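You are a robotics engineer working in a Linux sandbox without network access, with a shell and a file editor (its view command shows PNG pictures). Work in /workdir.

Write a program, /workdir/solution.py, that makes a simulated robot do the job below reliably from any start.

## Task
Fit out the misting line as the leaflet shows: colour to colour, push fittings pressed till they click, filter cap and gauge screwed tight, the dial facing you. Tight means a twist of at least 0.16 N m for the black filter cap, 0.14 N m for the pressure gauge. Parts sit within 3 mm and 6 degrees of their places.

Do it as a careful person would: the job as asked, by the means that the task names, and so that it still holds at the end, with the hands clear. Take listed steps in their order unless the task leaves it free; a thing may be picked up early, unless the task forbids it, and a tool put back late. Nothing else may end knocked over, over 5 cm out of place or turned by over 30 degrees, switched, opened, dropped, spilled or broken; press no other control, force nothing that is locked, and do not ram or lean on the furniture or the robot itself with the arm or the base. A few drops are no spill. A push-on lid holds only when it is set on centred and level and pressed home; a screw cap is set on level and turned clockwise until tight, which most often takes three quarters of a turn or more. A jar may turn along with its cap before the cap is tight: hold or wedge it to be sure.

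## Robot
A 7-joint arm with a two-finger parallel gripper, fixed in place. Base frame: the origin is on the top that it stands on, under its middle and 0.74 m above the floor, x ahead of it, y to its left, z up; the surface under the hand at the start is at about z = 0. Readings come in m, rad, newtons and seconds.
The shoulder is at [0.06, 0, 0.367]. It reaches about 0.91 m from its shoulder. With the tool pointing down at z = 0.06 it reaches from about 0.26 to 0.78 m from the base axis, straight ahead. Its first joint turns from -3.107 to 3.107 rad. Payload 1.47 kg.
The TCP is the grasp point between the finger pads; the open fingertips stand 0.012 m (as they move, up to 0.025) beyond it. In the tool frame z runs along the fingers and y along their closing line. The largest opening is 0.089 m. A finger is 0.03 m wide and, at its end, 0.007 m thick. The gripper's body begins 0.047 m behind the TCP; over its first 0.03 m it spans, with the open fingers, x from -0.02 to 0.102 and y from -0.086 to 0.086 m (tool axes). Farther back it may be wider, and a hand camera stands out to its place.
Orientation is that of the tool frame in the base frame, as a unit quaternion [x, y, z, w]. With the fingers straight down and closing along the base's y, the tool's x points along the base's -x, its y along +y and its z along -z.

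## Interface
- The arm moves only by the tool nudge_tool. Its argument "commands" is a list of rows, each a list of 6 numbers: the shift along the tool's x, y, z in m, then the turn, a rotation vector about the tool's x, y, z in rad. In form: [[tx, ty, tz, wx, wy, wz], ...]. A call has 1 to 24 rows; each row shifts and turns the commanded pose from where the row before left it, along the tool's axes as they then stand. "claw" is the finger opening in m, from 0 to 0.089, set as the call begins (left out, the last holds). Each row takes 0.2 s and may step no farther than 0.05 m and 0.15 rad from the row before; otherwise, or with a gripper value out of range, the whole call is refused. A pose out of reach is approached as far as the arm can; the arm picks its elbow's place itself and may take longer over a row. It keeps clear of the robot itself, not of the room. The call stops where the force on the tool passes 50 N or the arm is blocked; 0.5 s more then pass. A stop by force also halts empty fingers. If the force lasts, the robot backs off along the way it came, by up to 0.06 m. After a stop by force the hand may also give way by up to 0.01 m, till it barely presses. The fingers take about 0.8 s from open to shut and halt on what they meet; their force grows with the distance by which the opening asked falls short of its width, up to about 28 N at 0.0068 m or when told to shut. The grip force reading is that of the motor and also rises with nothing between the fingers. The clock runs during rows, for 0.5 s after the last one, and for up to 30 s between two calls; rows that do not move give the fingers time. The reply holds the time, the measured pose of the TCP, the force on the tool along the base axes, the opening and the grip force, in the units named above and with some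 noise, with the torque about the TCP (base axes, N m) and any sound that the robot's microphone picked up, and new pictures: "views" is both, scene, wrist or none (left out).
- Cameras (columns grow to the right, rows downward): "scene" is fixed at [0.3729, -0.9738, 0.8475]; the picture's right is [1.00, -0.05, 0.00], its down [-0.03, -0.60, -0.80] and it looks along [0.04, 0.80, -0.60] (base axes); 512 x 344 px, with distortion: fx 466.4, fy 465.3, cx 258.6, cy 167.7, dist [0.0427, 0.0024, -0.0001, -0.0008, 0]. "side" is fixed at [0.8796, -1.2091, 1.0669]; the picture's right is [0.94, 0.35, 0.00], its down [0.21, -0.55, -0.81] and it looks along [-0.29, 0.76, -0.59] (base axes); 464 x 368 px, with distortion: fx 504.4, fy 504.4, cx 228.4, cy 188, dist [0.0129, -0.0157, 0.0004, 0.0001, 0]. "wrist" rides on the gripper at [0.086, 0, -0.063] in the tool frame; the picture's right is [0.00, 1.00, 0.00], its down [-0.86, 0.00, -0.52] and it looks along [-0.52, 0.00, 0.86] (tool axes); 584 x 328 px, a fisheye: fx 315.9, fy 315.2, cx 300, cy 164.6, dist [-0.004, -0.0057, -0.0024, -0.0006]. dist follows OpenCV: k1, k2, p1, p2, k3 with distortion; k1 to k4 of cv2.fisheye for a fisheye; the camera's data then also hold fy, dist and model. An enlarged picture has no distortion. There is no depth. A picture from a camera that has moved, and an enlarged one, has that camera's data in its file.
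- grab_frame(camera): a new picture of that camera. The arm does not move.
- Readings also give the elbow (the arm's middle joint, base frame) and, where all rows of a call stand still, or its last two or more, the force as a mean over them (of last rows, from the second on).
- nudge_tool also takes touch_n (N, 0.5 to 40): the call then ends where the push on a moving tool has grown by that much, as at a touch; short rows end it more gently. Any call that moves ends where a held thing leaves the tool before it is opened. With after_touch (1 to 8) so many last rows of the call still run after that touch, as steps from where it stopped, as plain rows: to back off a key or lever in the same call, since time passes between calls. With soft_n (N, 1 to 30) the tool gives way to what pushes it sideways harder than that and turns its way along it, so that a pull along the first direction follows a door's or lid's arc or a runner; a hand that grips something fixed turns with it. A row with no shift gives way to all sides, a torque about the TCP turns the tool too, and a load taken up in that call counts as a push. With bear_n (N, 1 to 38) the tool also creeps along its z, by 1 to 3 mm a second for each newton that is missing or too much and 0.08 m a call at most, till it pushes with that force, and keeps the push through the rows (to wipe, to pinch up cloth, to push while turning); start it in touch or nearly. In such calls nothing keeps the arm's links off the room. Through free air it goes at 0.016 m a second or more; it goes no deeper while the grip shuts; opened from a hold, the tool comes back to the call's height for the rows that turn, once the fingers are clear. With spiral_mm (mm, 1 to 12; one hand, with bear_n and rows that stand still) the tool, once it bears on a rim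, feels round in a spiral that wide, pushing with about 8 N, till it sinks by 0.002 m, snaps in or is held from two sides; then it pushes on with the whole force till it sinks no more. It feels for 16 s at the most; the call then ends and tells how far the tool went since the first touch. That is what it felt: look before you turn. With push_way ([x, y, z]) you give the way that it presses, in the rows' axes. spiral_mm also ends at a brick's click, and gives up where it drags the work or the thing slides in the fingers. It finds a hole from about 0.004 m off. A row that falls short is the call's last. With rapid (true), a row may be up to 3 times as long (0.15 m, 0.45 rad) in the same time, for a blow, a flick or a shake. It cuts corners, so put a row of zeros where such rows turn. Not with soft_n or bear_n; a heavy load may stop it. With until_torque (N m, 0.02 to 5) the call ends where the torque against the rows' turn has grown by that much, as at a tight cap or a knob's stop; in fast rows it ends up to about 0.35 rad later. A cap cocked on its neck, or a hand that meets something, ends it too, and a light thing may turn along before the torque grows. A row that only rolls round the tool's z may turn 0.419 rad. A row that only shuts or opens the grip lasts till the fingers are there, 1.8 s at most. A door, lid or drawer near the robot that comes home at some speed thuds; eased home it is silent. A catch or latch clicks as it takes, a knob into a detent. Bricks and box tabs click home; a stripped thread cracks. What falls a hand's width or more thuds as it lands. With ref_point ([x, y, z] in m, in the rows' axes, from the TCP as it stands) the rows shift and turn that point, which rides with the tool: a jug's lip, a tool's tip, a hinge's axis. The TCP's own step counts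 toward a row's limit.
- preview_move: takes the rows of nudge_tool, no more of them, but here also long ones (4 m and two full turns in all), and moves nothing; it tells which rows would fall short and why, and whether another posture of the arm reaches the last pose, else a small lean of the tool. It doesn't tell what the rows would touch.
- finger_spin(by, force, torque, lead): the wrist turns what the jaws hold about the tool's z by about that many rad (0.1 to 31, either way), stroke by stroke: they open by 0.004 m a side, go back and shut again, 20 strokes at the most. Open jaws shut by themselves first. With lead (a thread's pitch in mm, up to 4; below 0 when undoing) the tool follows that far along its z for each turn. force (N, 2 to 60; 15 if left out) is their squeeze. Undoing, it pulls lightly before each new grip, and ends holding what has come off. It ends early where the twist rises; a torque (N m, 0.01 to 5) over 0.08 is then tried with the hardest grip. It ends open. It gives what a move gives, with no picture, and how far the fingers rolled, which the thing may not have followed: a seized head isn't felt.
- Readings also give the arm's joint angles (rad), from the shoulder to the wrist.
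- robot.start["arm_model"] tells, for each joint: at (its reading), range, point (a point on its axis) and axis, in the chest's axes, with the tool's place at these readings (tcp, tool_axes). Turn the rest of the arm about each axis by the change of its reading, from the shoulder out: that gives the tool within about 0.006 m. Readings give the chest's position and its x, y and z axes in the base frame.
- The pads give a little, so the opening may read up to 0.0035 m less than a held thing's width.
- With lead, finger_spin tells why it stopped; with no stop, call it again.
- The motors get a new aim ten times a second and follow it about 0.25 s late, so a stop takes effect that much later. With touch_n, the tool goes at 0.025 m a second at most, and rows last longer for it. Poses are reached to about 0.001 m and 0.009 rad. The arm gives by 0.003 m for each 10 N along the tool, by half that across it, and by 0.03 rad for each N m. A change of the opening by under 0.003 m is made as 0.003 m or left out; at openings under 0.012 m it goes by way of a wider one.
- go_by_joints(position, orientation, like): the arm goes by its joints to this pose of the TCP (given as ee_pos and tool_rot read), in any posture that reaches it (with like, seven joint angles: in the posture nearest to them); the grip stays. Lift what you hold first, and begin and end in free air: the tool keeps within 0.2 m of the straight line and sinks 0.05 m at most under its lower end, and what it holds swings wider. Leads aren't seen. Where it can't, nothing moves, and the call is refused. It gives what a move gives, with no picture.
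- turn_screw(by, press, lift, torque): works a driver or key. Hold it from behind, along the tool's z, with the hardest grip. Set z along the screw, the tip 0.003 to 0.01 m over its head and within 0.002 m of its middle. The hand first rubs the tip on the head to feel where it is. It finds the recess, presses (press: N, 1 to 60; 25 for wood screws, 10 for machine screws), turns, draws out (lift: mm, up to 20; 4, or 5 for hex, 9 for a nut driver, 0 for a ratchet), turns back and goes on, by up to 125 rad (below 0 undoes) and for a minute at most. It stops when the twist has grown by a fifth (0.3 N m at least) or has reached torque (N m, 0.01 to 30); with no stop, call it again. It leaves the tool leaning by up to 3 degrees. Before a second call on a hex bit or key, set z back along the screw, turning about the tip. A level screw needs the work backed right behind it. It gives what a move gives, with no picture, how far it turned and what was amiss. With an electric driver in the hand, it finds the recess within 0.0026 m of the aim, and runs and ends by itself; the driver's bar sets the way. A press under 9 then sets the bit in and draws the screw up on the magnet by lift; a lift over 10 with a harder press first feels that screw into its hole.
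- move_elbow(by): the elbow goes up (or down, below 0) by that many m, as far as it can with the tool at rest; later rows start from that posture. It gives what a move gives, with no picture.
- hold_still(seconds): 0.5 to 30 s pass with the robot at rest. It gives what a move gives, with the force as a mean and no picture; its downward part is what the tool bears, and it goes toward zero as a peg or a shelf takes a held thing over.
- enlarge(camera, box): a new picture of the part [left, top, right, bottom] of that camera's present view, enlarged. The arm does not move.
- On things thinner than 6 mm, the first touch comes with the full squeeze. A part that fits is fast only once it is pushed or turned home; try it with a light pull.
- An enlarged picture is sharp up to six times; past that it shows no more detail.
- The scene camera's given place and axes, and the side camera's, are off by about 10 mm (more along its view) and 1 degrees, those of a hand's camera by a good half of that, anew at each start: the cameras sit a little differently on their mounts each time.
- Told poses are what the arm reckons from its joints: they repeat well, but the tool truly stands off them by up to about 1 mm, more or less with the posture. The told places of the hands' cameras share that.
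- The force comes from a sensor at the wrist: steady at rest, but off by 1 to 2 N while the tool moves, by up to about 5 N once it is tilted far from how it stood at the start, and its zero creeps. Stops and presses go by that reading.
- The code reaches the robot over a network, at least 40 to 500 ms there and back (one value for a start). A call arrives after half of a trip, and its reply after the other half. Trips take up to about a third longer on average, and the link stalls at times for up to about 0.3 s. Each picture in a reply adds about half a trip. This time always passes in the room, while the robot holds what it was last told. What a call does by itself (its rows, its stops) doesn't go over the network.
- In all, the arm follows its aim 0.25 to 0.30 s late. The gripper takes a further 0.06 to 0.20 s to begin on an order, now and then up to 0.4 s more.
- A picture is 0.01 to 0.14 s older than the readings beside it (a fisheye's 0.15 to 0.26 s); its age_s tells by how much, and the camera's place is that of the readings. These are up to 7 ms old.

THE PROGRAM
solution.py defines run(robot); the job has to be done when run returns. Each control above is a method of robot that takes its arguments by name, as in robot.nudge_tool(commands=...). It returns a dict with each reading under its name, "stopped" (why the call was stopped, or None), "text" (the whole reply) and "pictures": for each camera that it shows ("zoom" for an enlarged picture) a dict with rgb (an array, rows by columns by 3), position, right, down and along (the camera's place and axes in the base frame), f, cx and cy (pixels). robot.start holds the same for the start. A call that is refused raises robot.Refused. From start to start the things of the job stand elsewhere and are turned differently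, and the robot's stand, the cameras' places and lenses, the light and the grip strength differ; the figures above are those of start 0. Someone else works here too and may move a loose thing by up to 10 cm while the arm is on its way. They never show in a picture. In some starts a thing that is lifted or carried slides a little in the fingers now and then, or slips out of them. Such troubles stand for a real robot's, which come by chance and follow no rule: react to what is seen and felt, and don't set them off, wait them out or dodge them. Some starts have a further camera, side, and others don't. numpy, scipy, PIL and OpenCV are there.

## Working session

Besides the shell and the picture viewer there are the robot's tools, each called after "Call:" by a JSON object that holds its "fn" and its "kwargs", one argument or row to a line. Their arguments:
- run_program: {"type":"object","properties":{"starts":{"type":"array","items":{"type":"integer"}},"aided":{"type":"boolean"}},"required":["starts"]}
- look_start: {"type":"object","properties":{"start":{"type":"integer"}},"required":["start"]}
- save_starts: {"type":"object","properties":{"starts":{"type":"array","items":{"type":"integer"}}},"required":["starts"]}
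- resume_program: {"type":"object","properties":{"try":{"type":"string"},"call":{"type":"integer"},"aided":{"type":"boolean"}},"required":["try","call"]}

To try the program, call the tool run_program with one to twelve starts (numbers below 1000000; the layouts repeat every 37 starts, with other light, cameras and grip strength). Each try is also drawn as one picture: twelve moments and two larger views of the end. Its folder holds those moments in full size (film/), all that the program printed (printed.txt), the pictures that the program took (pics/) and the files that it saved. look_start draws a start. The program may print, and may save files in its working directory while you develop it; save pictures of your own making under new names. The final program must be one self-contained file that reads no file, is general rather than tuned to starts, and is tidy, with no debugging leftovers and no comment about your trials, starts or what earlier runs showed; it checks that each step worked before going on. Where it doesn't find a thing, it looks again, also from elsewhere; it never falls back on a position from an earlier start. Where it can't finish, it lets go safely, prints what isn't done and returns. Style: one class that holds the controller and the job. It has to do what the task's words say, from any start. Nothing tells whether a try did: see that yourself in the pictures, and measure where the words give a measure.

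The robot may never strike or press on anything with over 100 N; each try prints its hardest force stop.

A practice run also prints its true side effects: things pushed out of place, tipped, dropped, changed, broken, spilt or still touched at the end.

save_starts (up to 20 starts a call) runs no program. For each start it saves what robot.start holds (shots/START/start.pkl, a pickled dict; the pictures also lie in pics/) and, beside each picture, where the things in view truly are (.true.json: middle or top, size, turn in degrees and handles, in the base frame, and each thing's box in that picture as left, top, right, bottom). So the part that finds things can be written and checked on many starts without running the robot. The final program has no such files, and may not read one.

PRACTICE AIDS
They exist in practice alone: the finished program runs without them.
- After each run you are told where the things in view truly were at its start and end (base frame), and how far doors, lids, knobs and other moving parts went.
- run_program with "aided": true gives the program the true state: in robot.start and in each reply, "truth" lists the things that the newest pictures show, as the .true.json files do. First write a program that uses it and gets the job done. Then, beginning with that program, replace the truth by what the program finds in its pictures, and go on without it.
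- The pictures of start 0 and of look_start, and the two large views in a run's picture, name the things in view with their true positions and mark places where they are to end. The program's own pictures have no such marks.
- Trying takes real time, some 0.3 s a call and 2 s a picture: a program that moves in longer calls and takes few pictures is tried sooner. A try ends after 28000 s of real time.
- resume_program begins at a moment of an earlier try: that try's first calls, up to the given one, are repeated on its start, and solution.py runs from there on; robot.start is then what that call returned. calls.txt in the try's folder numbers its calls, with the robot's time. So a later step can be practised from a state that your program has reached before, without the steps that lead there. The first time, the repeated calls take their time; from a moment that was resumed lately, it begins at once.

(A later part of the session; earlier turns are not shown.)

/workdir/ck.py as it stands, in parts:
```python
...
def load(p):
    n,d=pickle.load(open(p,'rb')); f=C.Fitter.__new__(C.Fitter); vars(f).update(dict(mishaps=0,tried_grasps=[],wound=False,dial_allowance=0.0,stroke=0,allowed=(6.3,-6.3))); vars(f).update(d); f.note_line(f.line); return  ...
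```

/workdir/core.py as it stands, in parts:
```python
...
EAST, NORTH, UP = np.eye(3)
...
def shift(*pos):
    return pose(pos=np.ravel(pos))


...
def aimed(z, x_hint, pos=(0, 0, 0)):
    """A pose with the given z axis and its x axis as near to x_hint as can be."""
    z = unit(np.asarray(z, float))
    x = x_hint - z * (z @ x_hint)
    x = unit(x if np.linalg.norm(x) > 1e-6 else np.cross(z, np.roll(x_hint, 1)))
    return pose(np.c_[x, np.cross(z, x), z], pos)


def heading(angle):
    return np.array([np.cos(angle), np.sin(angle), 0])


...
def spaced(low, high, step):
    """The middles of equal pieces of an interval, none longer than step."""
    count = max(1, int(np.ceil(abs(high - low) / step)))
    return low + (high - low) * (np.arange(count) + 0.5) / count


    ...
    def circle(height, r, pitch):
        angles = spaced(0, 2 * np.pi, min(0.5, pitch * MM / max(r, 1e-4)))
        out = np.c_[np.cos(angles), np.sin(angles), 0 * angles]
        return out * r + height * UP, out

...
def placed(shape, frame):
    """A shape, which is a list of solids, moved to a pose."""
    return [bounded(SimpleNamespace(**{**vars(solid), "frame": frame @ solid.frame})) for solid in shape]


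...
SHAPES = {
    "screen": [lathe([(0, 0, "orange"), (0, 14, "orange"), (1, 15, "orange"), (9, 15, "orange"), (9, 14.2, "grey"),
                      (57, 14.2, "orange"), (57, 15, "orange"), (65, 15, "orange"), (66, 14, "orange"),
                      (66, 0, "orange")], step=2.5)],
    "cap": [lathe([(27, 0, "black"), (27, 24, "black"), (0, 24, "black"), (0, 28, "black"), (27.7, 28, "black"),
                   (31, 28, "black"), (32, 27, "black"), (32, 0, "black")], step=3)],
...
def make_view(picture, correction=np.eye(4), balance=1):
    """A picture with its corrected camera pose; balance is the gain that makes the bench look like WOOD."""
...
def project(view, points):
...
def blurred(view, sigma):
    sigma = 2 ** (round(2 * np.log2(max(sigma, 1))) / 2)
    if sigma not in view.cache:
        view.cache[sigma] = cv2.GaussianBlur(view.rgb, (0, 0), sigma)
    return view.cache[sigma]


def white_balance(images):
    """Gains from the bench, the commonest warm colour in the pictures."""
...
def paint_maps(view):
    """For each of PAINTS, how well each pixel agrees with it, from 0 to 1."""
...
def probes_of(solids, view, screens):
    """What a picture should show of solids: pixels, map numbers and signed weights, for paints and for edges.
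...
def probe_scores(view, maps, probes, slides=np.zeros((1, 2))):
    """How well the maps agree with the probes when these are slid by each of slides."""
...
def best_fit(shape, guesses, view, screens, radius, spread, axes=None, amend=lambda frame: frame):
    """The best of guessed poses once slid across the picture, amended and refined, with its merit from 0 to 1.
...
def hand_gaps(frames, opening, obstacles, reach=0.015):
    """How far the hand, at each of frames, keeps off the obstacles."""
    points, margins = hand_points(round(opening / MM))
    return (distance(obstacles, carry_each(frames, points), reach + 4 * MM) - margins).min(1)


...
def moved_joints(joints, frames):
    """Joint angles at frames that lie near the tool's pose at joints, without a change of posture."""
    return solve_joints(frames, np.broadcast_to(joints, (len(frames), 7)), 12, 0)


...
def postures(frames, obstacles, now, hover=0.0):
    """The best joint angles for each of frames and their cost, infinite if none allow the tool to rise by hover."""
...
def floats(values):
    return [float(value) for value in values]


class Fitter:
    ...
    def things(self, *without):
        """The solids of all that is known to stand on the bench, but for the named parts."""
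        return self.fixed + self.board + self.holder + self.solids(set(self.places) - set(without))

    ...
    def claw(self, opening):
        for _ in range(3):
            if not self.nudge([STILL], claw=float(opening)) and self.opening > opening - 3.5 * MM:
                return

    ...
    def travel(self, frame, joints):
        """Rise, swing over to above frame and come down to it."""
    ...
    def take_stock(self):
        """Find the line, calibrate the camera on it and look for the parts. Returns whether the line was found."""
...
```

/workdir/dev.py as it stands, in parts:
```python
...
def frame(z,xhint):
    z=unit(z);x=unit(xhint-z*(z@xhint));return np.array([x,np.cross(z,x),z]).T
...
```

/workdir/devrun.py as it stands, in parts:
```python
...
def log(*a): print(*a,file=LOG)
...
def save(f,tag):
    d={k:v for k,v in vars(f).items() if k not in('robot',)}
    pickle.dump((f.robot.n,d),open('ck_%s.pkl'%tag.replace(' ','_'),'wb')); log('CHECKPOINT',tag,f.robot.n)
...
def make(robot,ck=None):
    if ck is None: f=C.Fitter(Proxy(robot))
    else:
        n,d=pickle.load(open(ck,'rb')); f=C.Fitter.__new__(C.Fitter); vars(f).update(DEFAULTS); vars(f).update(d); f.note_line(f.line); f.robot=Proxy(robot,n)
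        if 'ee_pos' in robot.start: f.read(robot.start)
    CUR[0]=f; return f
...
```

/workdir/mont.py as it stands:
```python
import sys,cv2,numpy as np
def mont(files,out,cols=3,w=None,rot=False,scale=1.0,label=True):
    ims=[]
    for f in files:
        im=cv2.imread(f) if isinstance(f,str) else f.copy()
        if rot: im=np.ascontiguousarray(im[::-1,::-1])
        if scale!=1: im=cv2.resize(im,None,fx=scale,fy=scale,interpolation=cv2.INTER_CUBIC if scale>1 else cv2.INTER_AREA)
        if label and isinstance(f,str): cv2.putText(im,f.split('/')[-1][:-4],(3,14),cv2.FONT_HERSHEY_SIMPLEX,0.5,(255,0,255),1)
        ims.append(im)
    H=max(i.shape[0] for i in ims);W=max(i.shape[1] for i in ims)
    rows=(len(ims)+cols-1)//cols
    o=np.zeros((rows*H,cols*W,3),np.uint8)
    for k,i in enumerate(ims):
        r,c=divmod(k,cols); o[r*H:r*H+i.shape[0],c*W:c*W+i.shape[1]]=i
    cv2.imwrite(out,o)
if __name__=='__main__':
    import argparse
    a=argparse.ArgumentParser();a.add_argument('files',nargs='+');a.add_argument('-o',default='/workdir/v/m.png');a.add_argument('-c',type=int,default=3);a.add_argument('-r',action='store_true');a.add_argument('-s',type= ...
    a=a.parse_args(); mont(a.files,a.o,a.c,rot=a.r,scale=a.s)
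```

View /workdir/v/m.png

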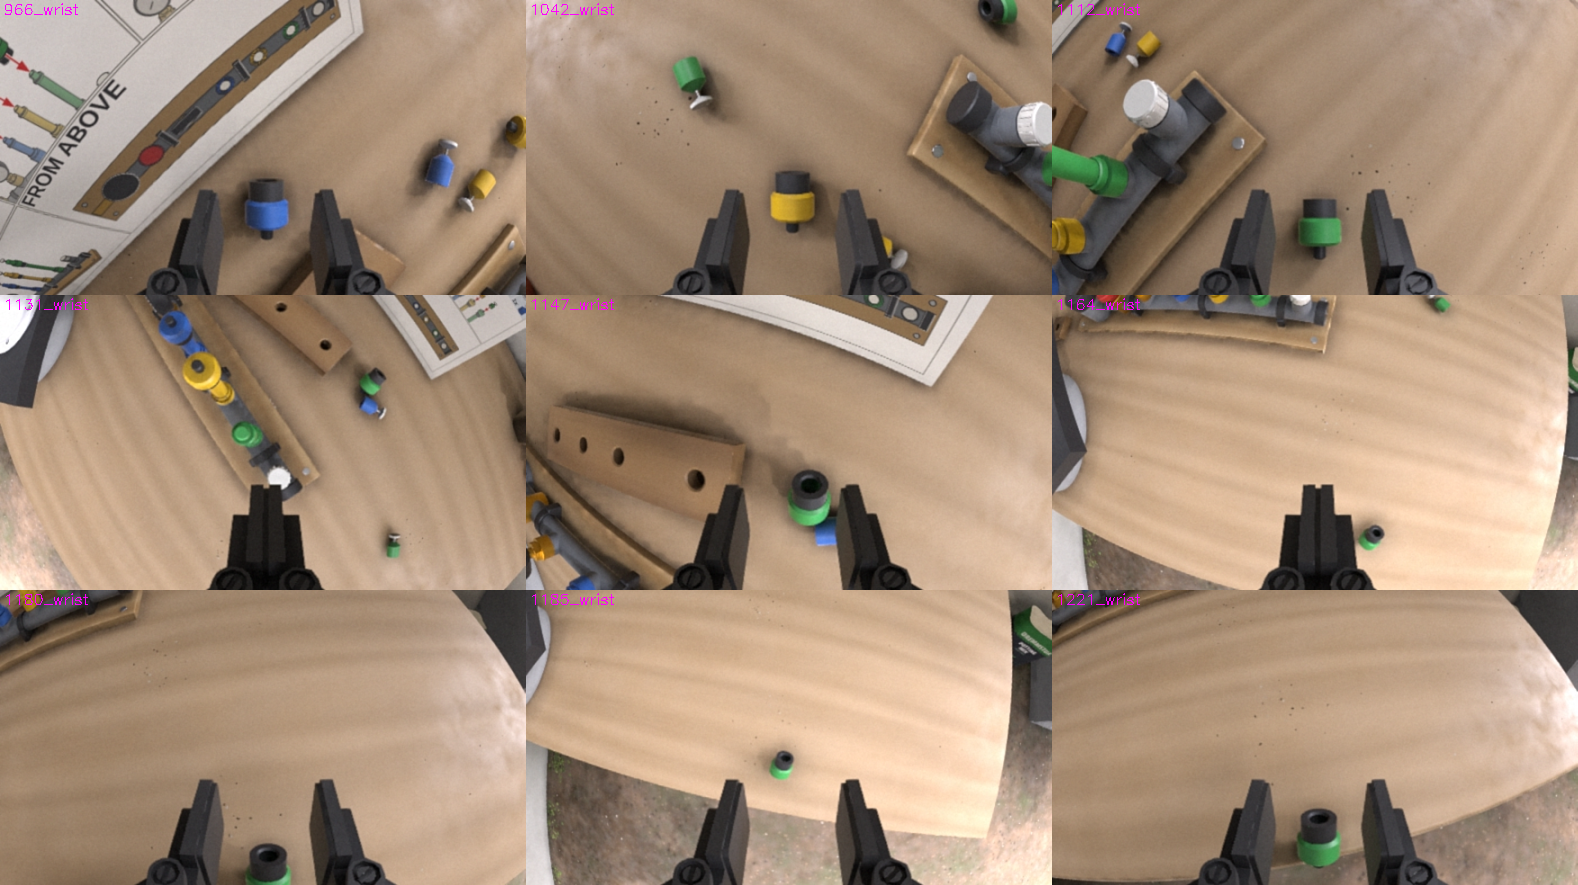

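```bash
cd /workdir && ls runs/036_start248/pics | grep png | sort -n | tail -70 | tr '\n' ' '; python3 mont.py $(ls runs/036_start248/pics/*.png | sort | tail -9) -c 3 -s 0.7
```

```text
149_zoom.png 151_zoom.png 186_wrist.png 187_zoom.png 194_wrist.png 195_zoom.png 198_zoom.png 203_zoom.png 209_wrist.png 210_zoom.png 216_wrist.png 217_zoom.png 221_zoom.png 226_zoom.png 231_wrist.png 232_zoom.png 239_wrist.png 240_zoom.png 243_zoom.png 248_zoom.png 254_wrist.png 255_zoom.png 261_wrist.png 262_zoom.png 265_zoom.png 271_zoom.png 276_wrist.png 277_zoom.png 283_wrist.png 284_zoom.png 288_zoom.png 293_zoom.png 298_wrist.png 299_zoom.png 306_wrist.png 307_zoom.png 310_zoom.png 315_zoom.png 320_wrist.png 321_zoom.png 328_wrist.png 329_zoom.png 332_zoom.png 337_zoom.png 342_wrist.png 343_zoom.png 350_wrist.png 351_zoom.png 354_zoom.png 359_zoom.png 364_wrist.png 365_zoom.png 372_wrist.png 373_zoom.png 376_zoom.png 381_zoom.png 386_wrist.png 387_zoom.png 394_wrist.png 395_zoom.png 398_zoom.png 403_zoom.png 408_wrist.png 409_zoom.png 416_wrist.png 417_zoom.png 420_zoom.png 425_zoom.png 430_wrist.png 431_zoom.png 
```

View /workdir/v/m.png

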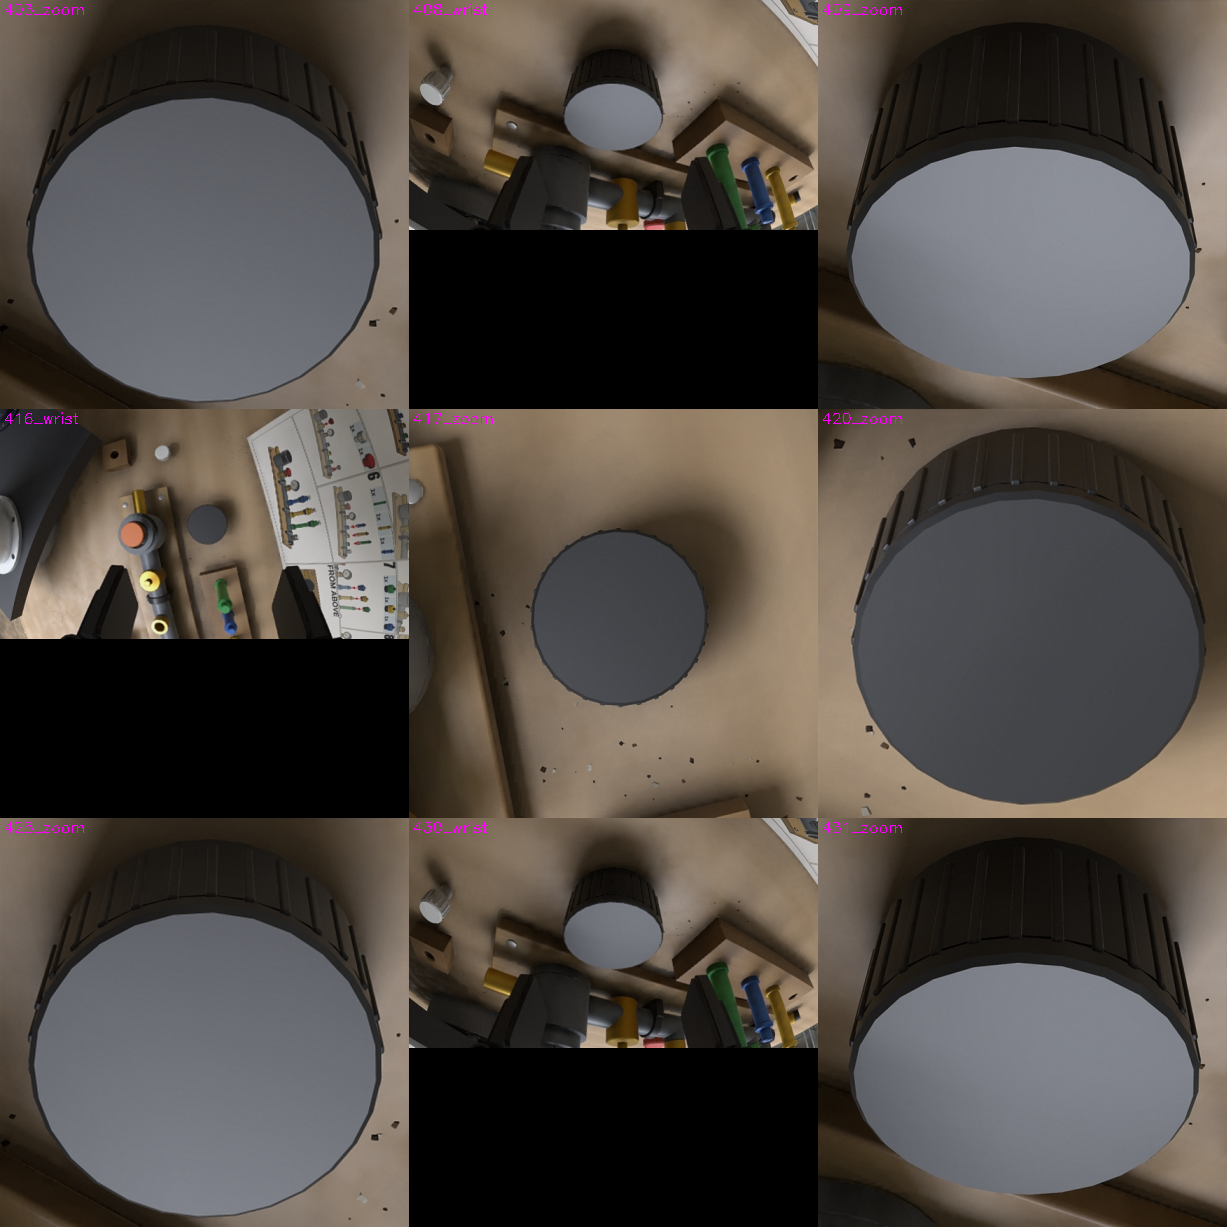

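```bash
cd /workdir && cat > rp.py <<'P'
"""offline helpers: load a try's pictures"""
import json,cv2,numpy as np,glob,sys
sys.path.insert(0,'/workdir')
import core as C
np.set_printoptions(precision=3,suppress=True,linewidth=200)
def pic(path):
    d=json.load(open(path[:-4]+'.json')); d['rgb']=cv2.imread(path)[...,::-1].copy(); return d
def balance(folder):
    f=sorted(glob.glob(folder+'/pics/*_wrist.png'),key=lambda p:int(p.split('/')[-1].split('_')[0]))[1:4]
    return C.white_balance([np.float32(pic(p)['rgb']) for p in f])
P
python3 - <<'P'
from rp import *
d='runs/036_start248'; b=balance(d); print(b)
for n in (420,425,431):
    v=C.make_view(pic(d+'/pics/%d_zoom.png'%n),balance=b)
    f=C.best_fit(C.SHAPES['cap'],[C.shift(0.328,0.201,0)],v,[],0.012,[3e-3,3e-3,5e-3,.02,.02,.2])
    pr=C.probes_of(C.placed(C.SHAPES['cap'],f.frame),v,[])
    raw=C.blurred(v,1)
    h,s,val=cv2.split(cv2.cvtColor(raw*v.balance,cv2.COLOR_RGB2HSV))
    bench=val[(abs(h-30)<15)&(s>.15)&(s<.55)]
    print(n,f.merit,f.support,f.frame[:3,3],C.probe_scores(v,C.paint_maps(v),pr.paints),np.median(bench),h[350,300],s[350,300],val[350,300])
# bowl near the base
now=np.array([0,0,0,1.5,0,1.5,0.])
for x,y in((0.183,0.016),(0.19,0.14),(0.225,0.105)):
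  for z in (0.11,0.12):
    fr=np.array([C.aimed(-C.UP,C.heading(a),(x,y,z)) for a in C.spaced(0,2*np.pi,0.4)])
    j,c=C.postures(fr,[],now,0.04)
    print(x,y,z,c.round(1)); print((C.hand_gaps(fr,0,C.STAND,0.03)*1000).round(), (C.hand_gaps(fr,C.WIDE,C.STAND,0.03)*1000).round())
P
```

```text
[1.06  0.997 0.944]
420 0.7678512841516647 0.71959376 [0.324 0.199 0.008] [0.774] 114.307236 355.89597 0.038373377 73.292404
425 0.42816358096973695 0.5969227 [0.325 0.201 0.002] [0.134] 78.25391 353.47034 0.03866695 119.14831
431 0.4792509846162638 0.8832491 [0.328 0.209 0.007] [0.075] 49.516296 348.14258 0.042766403 134.72571
0.183 0.016 0.11 [inf inf inf 3.9 3.9 4.  3.9 3.9 3.8 3.5 3.4 3.5 3.6 inf inf inf]
[ -7. -10.  -9.  -5.  -5.  -8.  -7. -44. -59. -29.  -9.  -5.  -5.  -8.  -7. -11.] [ -7. -10.  -9. -16. -23. -10.  -7. -44. -59. -29.  -9. -16. -23. -10.  -7. -11.]
0.183 0.016 0.12 [inf inf inf 4.  4.  3.9 3.9 3.9 3.8 3.5 3.4 3.5 3.5 3.6 4.2 inf]
[ -7. -10.  -9.  -5.  -5.  -8.  -7. -44. -59. -29.  -9.  -5.  -5.  -8.  -7. -11.] [ -7. -10.  -9. -16. -23. -10.  -7. -44. -59. -29.  -9. -16. -23. -10.  -7. -11.]
0.19 0.14 0.11 [2.9 3.  3.2 3.3 3.5 3.6 3.  2.9 2.9 2.8 2.8 2.8 2.7 2.7 2.7 2.8]
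[28. 26. 26. 30. 30. 26. 26. 28. 28. 11.  8. 30. 30. 26. 26. 28.] [22. 10.  4.  4.  4.  4. 10. 22. 22. 10.  4.  4.  4.  4. 10. 22.]
0.19 0.14 0.12 [2.7 2.9 3.1 3.2 3.4 3.1 2.7 2.6 2.6 2.5 2.5 2.5 2.4 2.5 2.6 2.6]
[28. 28. 30. 30. 30. 30. 28. 28. 28. 11.  8. 30. 30. 30. 28. 28.] [22. 11.  4.  4.  4.  4. 11. 22. 22. 11.  4.  4.  4.  4. 11. 22.]
0.225 0.105 0.11 [2.7 2.8 3.  3.1 3.2 2.6 2.5 2.4 2.4 2.4 2.3 2.3 2.3 2.4 2.4 2.5]
[30. 30. 30. 30. 30. 30. 30. 30. 22. 13. 24. 30. 30. 30. 30. 30.] [30. 30. 30. 30. 30. 30. 30. 30. 22. 13. 24. 30. 30. 30. 30. 30.]
0.225 0.105 0.12 [2.6 2.8 3.  3.1 2.9 2.4 2.4 2.3 2.3 2.3 2.2 2.2 2.3 2.3 2.4 2.5]
[30. 30. 30. 30. 30. 30. 30. 30. 22. 13. 24. 30. 30. 30. 30. 30.] [30. 30. 30. 30. 30. 30. 30. 30. 22. 13. 24. 30. 30. 30. 30. 30.]
```

View /workdir/runs/036_start324/film/10_252s.png

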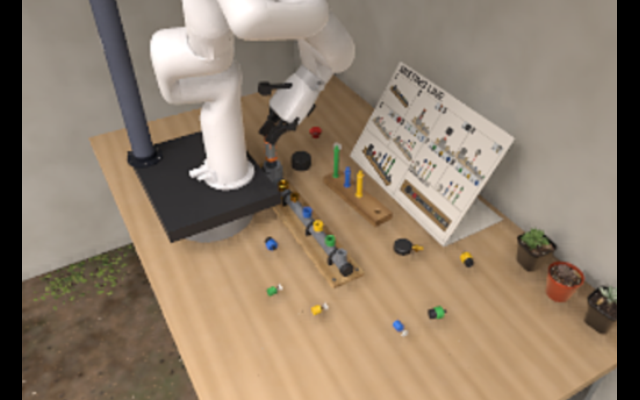

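```bash
cd /workdir && ls shots | sort -n | tr '\n' ' '; ls shots/28 shots/28/pics; cat t19.py | head -40; python3 - <<'P'
import json
print(json.load(open('shots/28/pics/'+[f for f in __import__('os').listdir('shots/28/pics') if f.endswith('true.json')][0])))
P
```

```text
0 1 2 3 4 5 6 7 8 9 10 11 12 13 14 15 16 17 18 19 20 21 22 23 24 25 26 27 28 29 30 31 32 33 34 35 36 37 38 shots/28:
pics
start.pkl

shots/28/pics:
000_scene.json
000_scene.png
000_scene.true.json
000_side.json
000_side.png
000_side.true.json
000_wrist.json
000_wrist.png
000_wrist.true.json
import sys,time; from ck import *; from core import *
f=load(sys.argv[1]); name=sys.argv[2]
t=time.time(); G=grasps_of(name); print(len(G),time.time()-t)
a=f.bench_table(name,G,twins(name,f.places[name])); b=f.line_table(name,G)
c,g=cheapest(G,a,b); print('direct',c,g,time.time()-t)
c,g=cheapest(G,a); print('pick only',c,g,time.time()-t)
if g is not None: print(G[g].family//24,G[g].opening,(inverse(f.line)@a.frames[g,a.best(g)[1]]).round(3))
poses=f.layovers(name,b); print('layovers',time.time()-t); print(cheapest(G,a,f.bench_table(name,G,poses)),time.time()-t)
{'time_s': 0.0, 'things': [{'name': 'filter screen', 'centre': [0.219, 0.217, 0.033], 'size': [0.03, 0.03, 0.066], 'yaw': -113.0, 'tilt': 0, 'foot_top_z': [0.0, 0.066], 'box': [607, -11, 630, 23]}, {'name': 'black filter cap', 'centre': [0.292, 0.061, 0.016], 'size': [0.056, 0.056, 0.032], 'yaw': 148.0, 'tilt': 0, 'foot_top_z': [0.0, 0.032], 'box': [542, -7, 593, 51]}, {'name': 'pressure gauge', 'centre': [0.358, -0.358, 0.01], 'size': [0.044, 0.02, 0.07], 'yaw': -126.0, 'tilt': 91, 'foot_top_z': [-0.001, 0.02], 'box': [253, 4, 300, 57]}, {'name': 'red tap knob', 'centre': [0.399, 0.169, 0.013], 'size': [0.036, 0.036, 0.025], 'yaw': 126.0, 'tilt': 0, 'foot_top_z':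 [0.0, 0.025], 'box': [583, 85, 604, 112]}, {'name': 'white bung', 'centre': [0.415, 0.067, 0.013], 'size': [0.022, 0.022, 0.026], 'yaw': -148.0, 'tilt': 0, 'foot_top_z': [0.0, 0.026], 'box': [548, 91, 566, 110]}, {'name': 'blue riser', 'centre': [0.344, -0.104, 0.046], 'size': [0.018, 0.018, 0.074], 'yaw': -84.0, 'tilt': 0, 'foot_top_z': [0.009, 0.083], 'box': [474, 28, 512, 54]}, {'name': 'yellow riser', 'centre': [0.35, -0.154, 0.056], 'size': [0.018, 0.018, 0.094], 'yaw': -84.0, 'tilt': 0, 'foot_top_z': [0.009, 0.103], 'box': [439, 27, 485, 56]}, {'name': 'green riser', 'centre': [0.339, -0.054, 0.066], 'size': [0.018, 0.018, 0.114], 'yaw': -84.0, 'tilt': 0, 'foot_top_z': [0.009, 0.123], 'box': [505, 31, 565, 65]}, {'name': 'blue check valve', 'centre': [0.127, -0.186, 0.013], 'size': [0.026, 0.026, 0.037], 'yaw': 86.0, 'tilt': 90, 'foot_top_z': [0.0, 0.026], 'box': [402, -148, 447, -120]}, {'name': 'yellow check valve', 'centre': [0.452, -0.456, 0.013], 'size': [0.026, 0.026, 0.037], 'yaw': -106.0, 'tilt': 90, 'foot_top_z': [0.0, 0.026], 'box': [184, 96, 215, 119]}, {'name': 'green check valve', 'centre': [0.297, -0.545, 0.013], 'size': [0.026, 0.026, 0.037], 'yaw': 165.0, 'tilt': 90, 'foot_top_z': [0.0, 0.026], 'box': [112, -21, 140, 15]}, {'name': 'blue mist nozzle', 'centre': [0.207, -0.537, 0.009], 'size': [0.018, 0.018, 0.031], 'yaw': -88.0, 'tilt': 90, 'foot_top_z': [0.0, 0.018], 'box': [113, -80, 148, -57]}, {'name': 'yellow mist nozzle', 'centre': [0.087, -0.412, 0.009], 'size': [0.018, 0.018, 0.031], 'yaw': -3.0, 'tilt': 90, 'foot_top_z': [0.0, 0.018], 'box': [215, -179, 242, -153]}, {'name': 'green mist nozzle', 'centre': [0.026, -0.318, 0.009], 'size': [0.018, 0.018, 0.031], 'yaw': 3.0, 'tilt': 90, 'foot_top_z': [0.0, 0.018]}, {'name': 'misting leaflet',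 'centre': [0.531, -0.183, 0.133], 'size': [0.42, 0.193, 0.265], 'yaw': -90.0, 'tilt': 0, 'foot_top_z': [0.0, 0.265], 'box': [216, 94, 606, 362]}, {'name': 'riser holder', 'centre': [0.349, -0.144, 0.011], 'size': [0.22, 0.056, 0.022], 'yaw': -84.0, 'tilt': 0, 'foot_top_z': [0.0, 0.022], 'box': [360, -8, 534, 78]}]}
```

```bash
cd /workdir && grep -h "^line" runs/*/log.txt /dev/null | head -0; python3 - <<'P'
import glob,re,numpy as np,json
out={}
for p in sorted(glob.glob('runs/*/log.txt')):
    s=int(p.split('start')[1].split('/')[0])%37
    for l in open(p):
        if l.startswith('line'):
            v=[float(x) for x in re.findall(r'-?\d+\.?\d*',l)[:4]]
            a=np.radians(v[3]); b=np.array(v[:2])-0.195*np.array([np.cos(a),np.sin(a)])
            out[s]=(b.round(3),round(v[3]),round(np.hypot(b[0]-.06,b[1]),3)); break
for s in sorted(out): print(s,out[s])
P
cat t30.py; cat ck.py; cat viz.py; ls runs/036_start324/pics/*wrist.png | tr '\n' ' '
```

```text
0 (array([0.26, 0.14]), -45, np.float64(0.244))
1 (array([0.189, 0.21 ]), -45, np.float64(0.246))
2 (array([0.232, 0.015]), -90, np.float64(0.173))
3 (array([0.284, 0.015]), -90, np.float64(0.224))
4 (array([0.261, 0.07 ]), -45, np.float64(0.212))
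5 (array([0.233, 0.016]), -90, np.float64(0.174))
6 (array([0.26, 0.14]), -45, np.float64(0.244))
7 (array([0.258, 0.14 ]), -45, np.float64(0.243))
8 (array([0.26, 0.14]), -45, np.float64(0.244))
9 (array([0.19 , 0.211]), -45, np.float64(0.247))
10 (array([0.189, 0.211]), -45, np.float64(0.247))
11 (array([0.26 , 0.069]), -45, np.float64(0.212))
12 (array([0.224, 0.175]), -45, np.float64(0.24))
13 (array([0.296, 0.105]), -45, np.float64(0.258))
14 (array([0.225, 0.175]), -45, np.float64(0.241))
15 (array([0.282, 0.015]), -90, np.float64(0.223))
16 (array([0.282, 0.566]), -90, np.float64(0.608))
17 (array([0.19, 0.14]), -45, np.float64(0.191))
18 (array([ 0.283, -0.135]), -90, np.float64(0.261))
19 (array([0.295, 0.034]), -45, np.float64(0.238))
20 (array([ 0.283, -0.036]), -90, np.float64(0.226))
21 (array([0.189, 0.14 ]), -45, np.float64(0.191))
23 (array([0.19 , 0.211]), -45, np.float64(0.248))
31 (array([0.234, 0.282]), 0, np.float64(0.332))
32 (array([ 0.283, -0.035]), -90, np.float64(0.226))
34 (array([0.528, 0.27 ]), -135, np.float64(0.541))
35 (array([ 0.233, -0.035]), -90, np.float64(0.176))
import sys,glob,time; from ck import *; from core import *
import core
seen=set()
for p in sorted(glob.glob('runs/03*/ck_screen.pkl')+glob.glob('runs/029*/ck_screen.pkl'))[::-1]:
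    s=p.split('start')[1].split('/')[0]
    if s in seen or (len(sys.argv)>1 and s not in sys.argv[1:]): continue
    seen.add(s); f=load(p); out=[]; t=time.time()
    for n in list(PARTS)[1:]:
        if n not in f.places: out.append(n+' ?'); continue
        cs=[]; ch=core.cheapest
        def spy(*a,**k): r=ch(*a,**k); cs.append(r[0]); return r
        core.cheapest=spy; b=f.boxed_in(n); core.cheapest=ch
        if cs[0]>3.5: out.append('%s%s %.1f/%.1f'%('*'*int(b),n,*cs))
    print(s,'%.0fs'%(time.time()-t),out,flush=True)
import pickle,numpy as np, core as C
np.set_printoptions(precision=3,suppress=True,linewidth=160)
def load(p):
    n,d=pickle.load(open(p,'rb')); f=C.Fitter.__new__(C.Fitter); vars(f).update(dict(mishaps=0,tried_grasps=[],wound=False,dial_allowance=0.0,stroke=0,allowed=(6.3,-6.3))); vars(f).update(d); f.note_line(f.line); return f
import core as C, numpy as np, cv2
from dev import loadcam
from mont import mont
np.set_printoptions(precision=4,suppress=True,linewidth=160)
def draw(view,solids,screens=(),im=None,col=(255,0,255)):
    if im is None: im=np.ascontiguousarray(view.rgb[:,:,::-1].clip(0,255).astype(np.uint8))
    p,t=C.outline(solids,view.frame[:3,3],screens)
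    if len(p):
        u,n=C.edge_normals(view,p,t); d=n[:,::-1]*[1,-1]*2
        for a,b in zip(u,d):
            if abs(a).max()<3000: cv2.line(im,tuple(((a-b)*16).astype(int).tolist()),tuple(((a+b)*16).astype(int).tolist()),col,1,cv2.LINE_AA,4)
    return im
runs/036_start324/pics/000_wrist.png runs/036_start324/pics/006_wrist.png runs/036_start324/pics/009_wrist.png runs/036_start324/pics/013_wrist.png runs/036_start324/pics/059_wrist.png runs/036_start324/pics/073_wrist.png runs/036_start324/pics/126_wrist.png runs/036_start324/pics/134_wrist.png 
```

```bash
cd /workdir && cp solution.py final_036.py && cat > solution.py <<'P'
import sys; sys.path.insert(0,'/workdir')
from devrun import *
from core import *
def run(robot):
    f=make(robot); f.take_stock(); save(f,'stock')
    f.claw(0)
    for a in (0,0.8,1.57,2.2,-0.8,-1.57,-2.2):
        fr=aimed(-UP,heading(a),(0.26,0.016,0.115))
        j,c=postures(np.array([shift(-0.05,0,0)@fr]),f.things(),f.joints,0.04)
        log('ANGLE',a,j,c)
        if np.isinf(c[0]): continue
        j=moved_joints(j[0],fr[None])[0]
        try: f.travel(fr,j[0])
        except RuntimeError as e: log(e); continue
        r=robot.preview_move(commands=[floats(np.r_[np.array([-0.005,0,0])@f.tool[:3,:3],0,0,0])]*22)
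        log(f.joints, r['text'])
        robot.enlarge(camera='scene',box=[60,0,330,220])
        robot.grab_frame(camera='wrist')
P
```

```text
(no output)
```

Call:
{"fn": "run_program", "kwargs": {
  "starts": [28],
  "aided": true
}}

```text
start 28: the program ran to its end; ended at 177 s after 135 calls; force stops 0; side effects: none; picture: runs/037_start28/film.png
truly, at the start (base frame, m): filter screen middle [0.219, 0.217, 0.033], turned -113.0 degrees; black filter cap middle [0.292, 0.061, 0.016], turned 148.0 degrees; pressure gauge middle [0.358, -0.358, 0.01], turned -126.0 degrees; red tap knob middle [0.399, 0.169, 0.013], turned 126.0 degrees; white bung middle [0.415, 0.067, 0.013], turned -148.0 degrees; blue riser middle [0.344, -0.104, 0.046], turned -84.0 degrees; yellow riser middle [0.35, -0.154, 0.056], turned -84.0 degrees; green riser middle [0.339, -0.054, 0.066], turned -84.0 degrees; blue check valve middle [0.127, -0.186, 0.013], turned 86.0 degrees; yellow check valve middle [0.452, -0.456, 0.013], turned -106.0 degrees; green check valve middle [0.297, -0.545, 0.013], turned 165.0 degrees; blue mist nozzle middle [0.207, -0.537, 0.009], turned -88.0 degrees; yellow mist nozzle middle [0.087, -0.412, 0.009], turned -3.0 degrees; green mist nozzle middle [0.026, -0.318, 0.009], turned 3.0 degrees; misting leaflet middle [0.531, -0.183, 0.133], turned -90.0 degrees; riser holder middle [0.349, -0.144, 0.011], turned -84.0 degrees
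truly, at the end (base frame, m): filter screen middle [0.219, 0.217, 0.033], turned -113.0 degrees; black filter cap middle [0.292, 0.061, 0.016], turned 148.0 degrees; pressure gauge middle [0.358, -0.358, 0.01], turned -126.0 degrees; red tap knob middle [0.399, 0.169, 0.013], turned 126.0 degrees; white bung middle [0.415, 0.067, 0.013], turned -148.0 degrees; blue riser middle [0.344, -0.104, 0.046], turned -84.0 degrees; yellow riser middle [0.35, -0.154, 0.056], turned -84.0 degrees; green riser middle [0.339, -0.054, 0.066], turned -84.0 degrees; blue check valve middle [0.127, -0.186, 0.013], turned 86.0 degrees; yellow check valve middle [0.452, -0.456, 0.013], turned -106.0 degrees; green check valve middle [0.297, -0.545, 0.013], turned 165.0 degrees; blue mist nozzle middle [0.207, -0.537, 0.009], turned -88.0 degrees; yellow mist nozzle middle [0.087, -0.412, 0.009], turned -3.0 degrees; green mist nozzle middle [0.026, -0.318, 0.009], turned 3.0 degrees; bung holder middle [0.148, 0.15, 0.01], turned -90.0 degrees; riser holder middle [0.349, -0.144, 0.011], turned -84.0 degrees
```

```bash
cd /workdir && sed -n '/CHECKPOINT/,$p' runs/037_start28/log.txt | grep -v "^  #" | cut -c1-900; ls runs/037_start28/pics/*.png | tail -14 | tr '\n' ' '; python3 mont.py $(ls runs/037_start28/pics/*.png | tail -10) -c 4 -s 0.75
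```

```text
CHECKPOINT stock 66
ANGLE 0 [[ 1.7705 -0.5685 -1.2903  3.0135  2.0295 -0.6151 -1.5856]] [4.2013]
[ 1.95  -0.51  -1.571  2.813  2.098 -0.599 -1.81 ] would fall short: row 15, 16, 17, 18, 19, 20, 21, 22 (row 15: the arm would meet the robot's body; short by 0.005 m and 0.0 rad; no clear posture reaches the last pose from here)
ANGLE 0.8 [[ 1.6944 -0.3906 -1.2399  2.967   2.236  -0.4754 -2.6144]] [2.2137]
[ 1.957 -0.478 -1.58   2.808  2.129 -0.578 -2.635] would fall short: row 16, 17, 18, 19, 20, 21, 22 (row 16: the arm would meet the robot's body; short by 0.004 m and 0.0 rad; no clear posture reaches the last pose from here)
ANGLE 1.57 [[ 1.8204  0.1733 -1.9267  2.8835 -2.6603 -0.3566  1.0052]] [2.7882]
[ 1.112  0.188 -1.196  2.716 -2.669 -0.393  1.054] would fall short: row 15, 16, 17, 18, 19, 20, 21, 22 (row 15: the arm would meet the robot's body; short by 0.005 m and 0.0 rad; no clear posture reaches the last pose from here)
ANGLE 2.2 [[ 1.511  -0.1565 -1.2098  2.8772  2.7036 -0.3509  1.6613]] [2.4853]
[ 2.204 -0.197 -1.967  2.707  2.667 -0.398  1.62 ] would fall short: row 16, 17, 18, 19, 20, 21, 22 (row 16: the arm would meet the robot's body; short by 0.005 m and 0.0 rad; no clear posture reaches the last pose from here)
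ANGLE -0.8 [[ 1.7107 -0.4237 -1.2474  2.9773  2.1903 -0.4992 -0.9607]] [2.5361]
[ 2.    -0.354 -1.653  2.77   2.307 -0.489 -1.225] would fall short: row 17, 18, 19, 20, 21, 22 (row 17: the arm would meet the robot's body; short by 0.005 m and 0.0 rad; no clear posture reaches the last pose from here)
ANGLE -1.57 [[ 1.6545 -0.3191 -1.228   2.9417  2.3501 -0.4283 -0.3841]] [1.7282]
[ 2.07  -0.267 -1.761  2.742  2.47  -0.435 -0.644] would fall short: row 15, 16, 17, 18, 19, 20, 21, 22 (row 15: the arm would meet the robot's body; short by 0.005 m and 0.0 rad; no clear posture reaches the last pose from here)
ANGLE -2.2 [[ 1.5969 -0.2366 -1.2218  2.9089  2.5117 -0.3832  0.0371]] [1.6677]
[ 2.119 -0.234 -1.836  2.724  2.553 -0.421 -0.12 ] would fall short: row 16, 17, 18, 19, 20, 21, 22 (row 16: the arm would meet the robot's body; short by 0.003 m and 0.0 rad; no clear posture reaches the last pose from here)
runs/037_start28/pics/098_zoom.png runs/037_start28/pics/099_wrist.png runs/037_start28/pics/106_zoom.png runs/037_start28/pics/107_wrist.png runs/037_start28/pics/122_zoom.png runs/037_start28/pics/123_wrist.png runs/037_start28/pics/137_zoom.png runs/037_start28/pics/138_wrist.png runs/037_start28/pics/147_zoom.png runs/037_start28/pics/148_wrist.png runs/037_start28/pics/154_zoom.png runs/037_start28/pics/155_wrist.png runs/037_start28/pics/160_zoom.png runs/037_start28/pics/161_wrist.png 
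```

View /workdir/v/m.png

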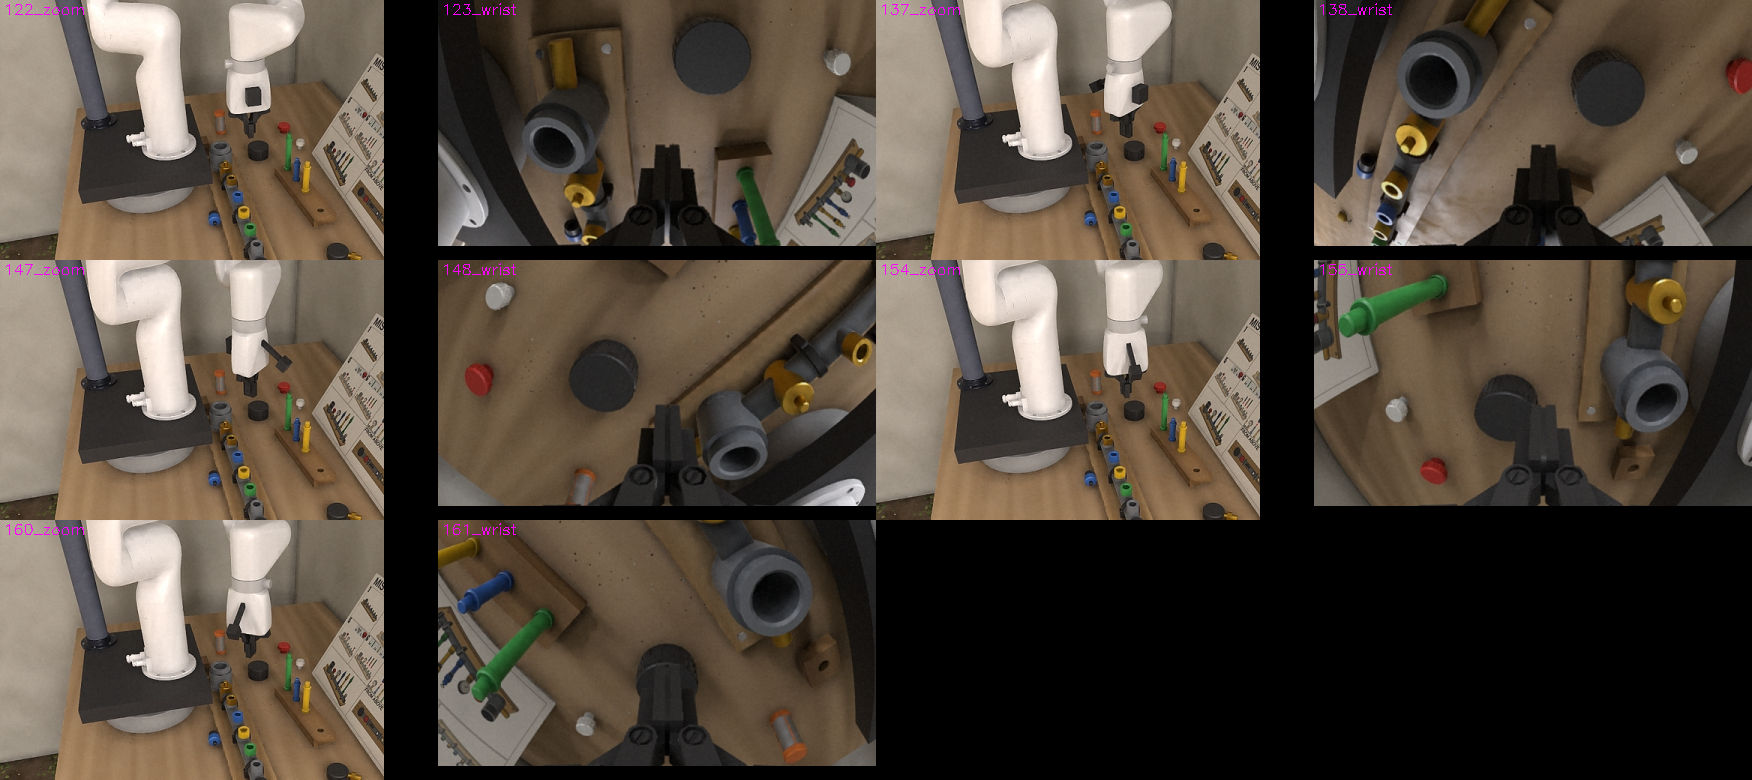

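```bash
cd /workdir && python3 - <<'P'
from rp import *; from ck import load; from viz import draw; from mont import mont
from core import *
f=load('runs/037_start28/ck_stock.pkl')
print(f.line[:3,3],f.places['bowl'][:3,3])
fs=sorted(glob.glob('runs/037_start28/pics/*_wrist.png'))
V=[make_view(pic(p),f.correction,f.balance) for p in fs]
print([(p[-13:-10],v.frame[:3,3].round(2).tolist()) for p,v in zip(fs,V)])
ims=[]
for v in V[-8:]+V[2:3]:
    im=np.ascontiguousarray((255*(v.rgb[:,:,::-1]/255)**0.6).astype(np.uint8))
    for x,z,col in((0.145,0.1,(255,0,255)),(0.14,0.1,(0,255,0)),(0.14,0.07,(0,255,255))):
        pts=np.array([(x,y,z) for y in np.arange(-0.12,0.21,0.02)])
        for u in project(v,pts): cv2.circle(im,tuple(u.round().astype(int).tolist()),1,col,-1)
    ims.append(im)
mont(ims,'v/m.png',3)
P
```

```text
[ 0.1819 -0.1796  0.0004] [0.1823 0.0154 0.0004]
[('000', [0.32, -0.32, 0.38]), ('007', [0.38, -0.27, 0.56]), ('010', [0.47, 0.0, 0.56]), ('014', [0.38, 0.27, 0.56]), ('057', [0.23, 0.08, 0.51]), ('072', [0.24, -0.43, 0.51]), ('099', [0.35, 0.02, 0.19]), ('107', [0.32, 0.08, 0.19]), ('123', [0.26, 0.1, 0.19]), ('138', [0.21, 0.08, 0.19]), ('148', [0.32, -0.04, 0.19]), ('155', [0.26, -0.07, 0.19]), ('161', [0.21, -0.05, 0.19])]
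```

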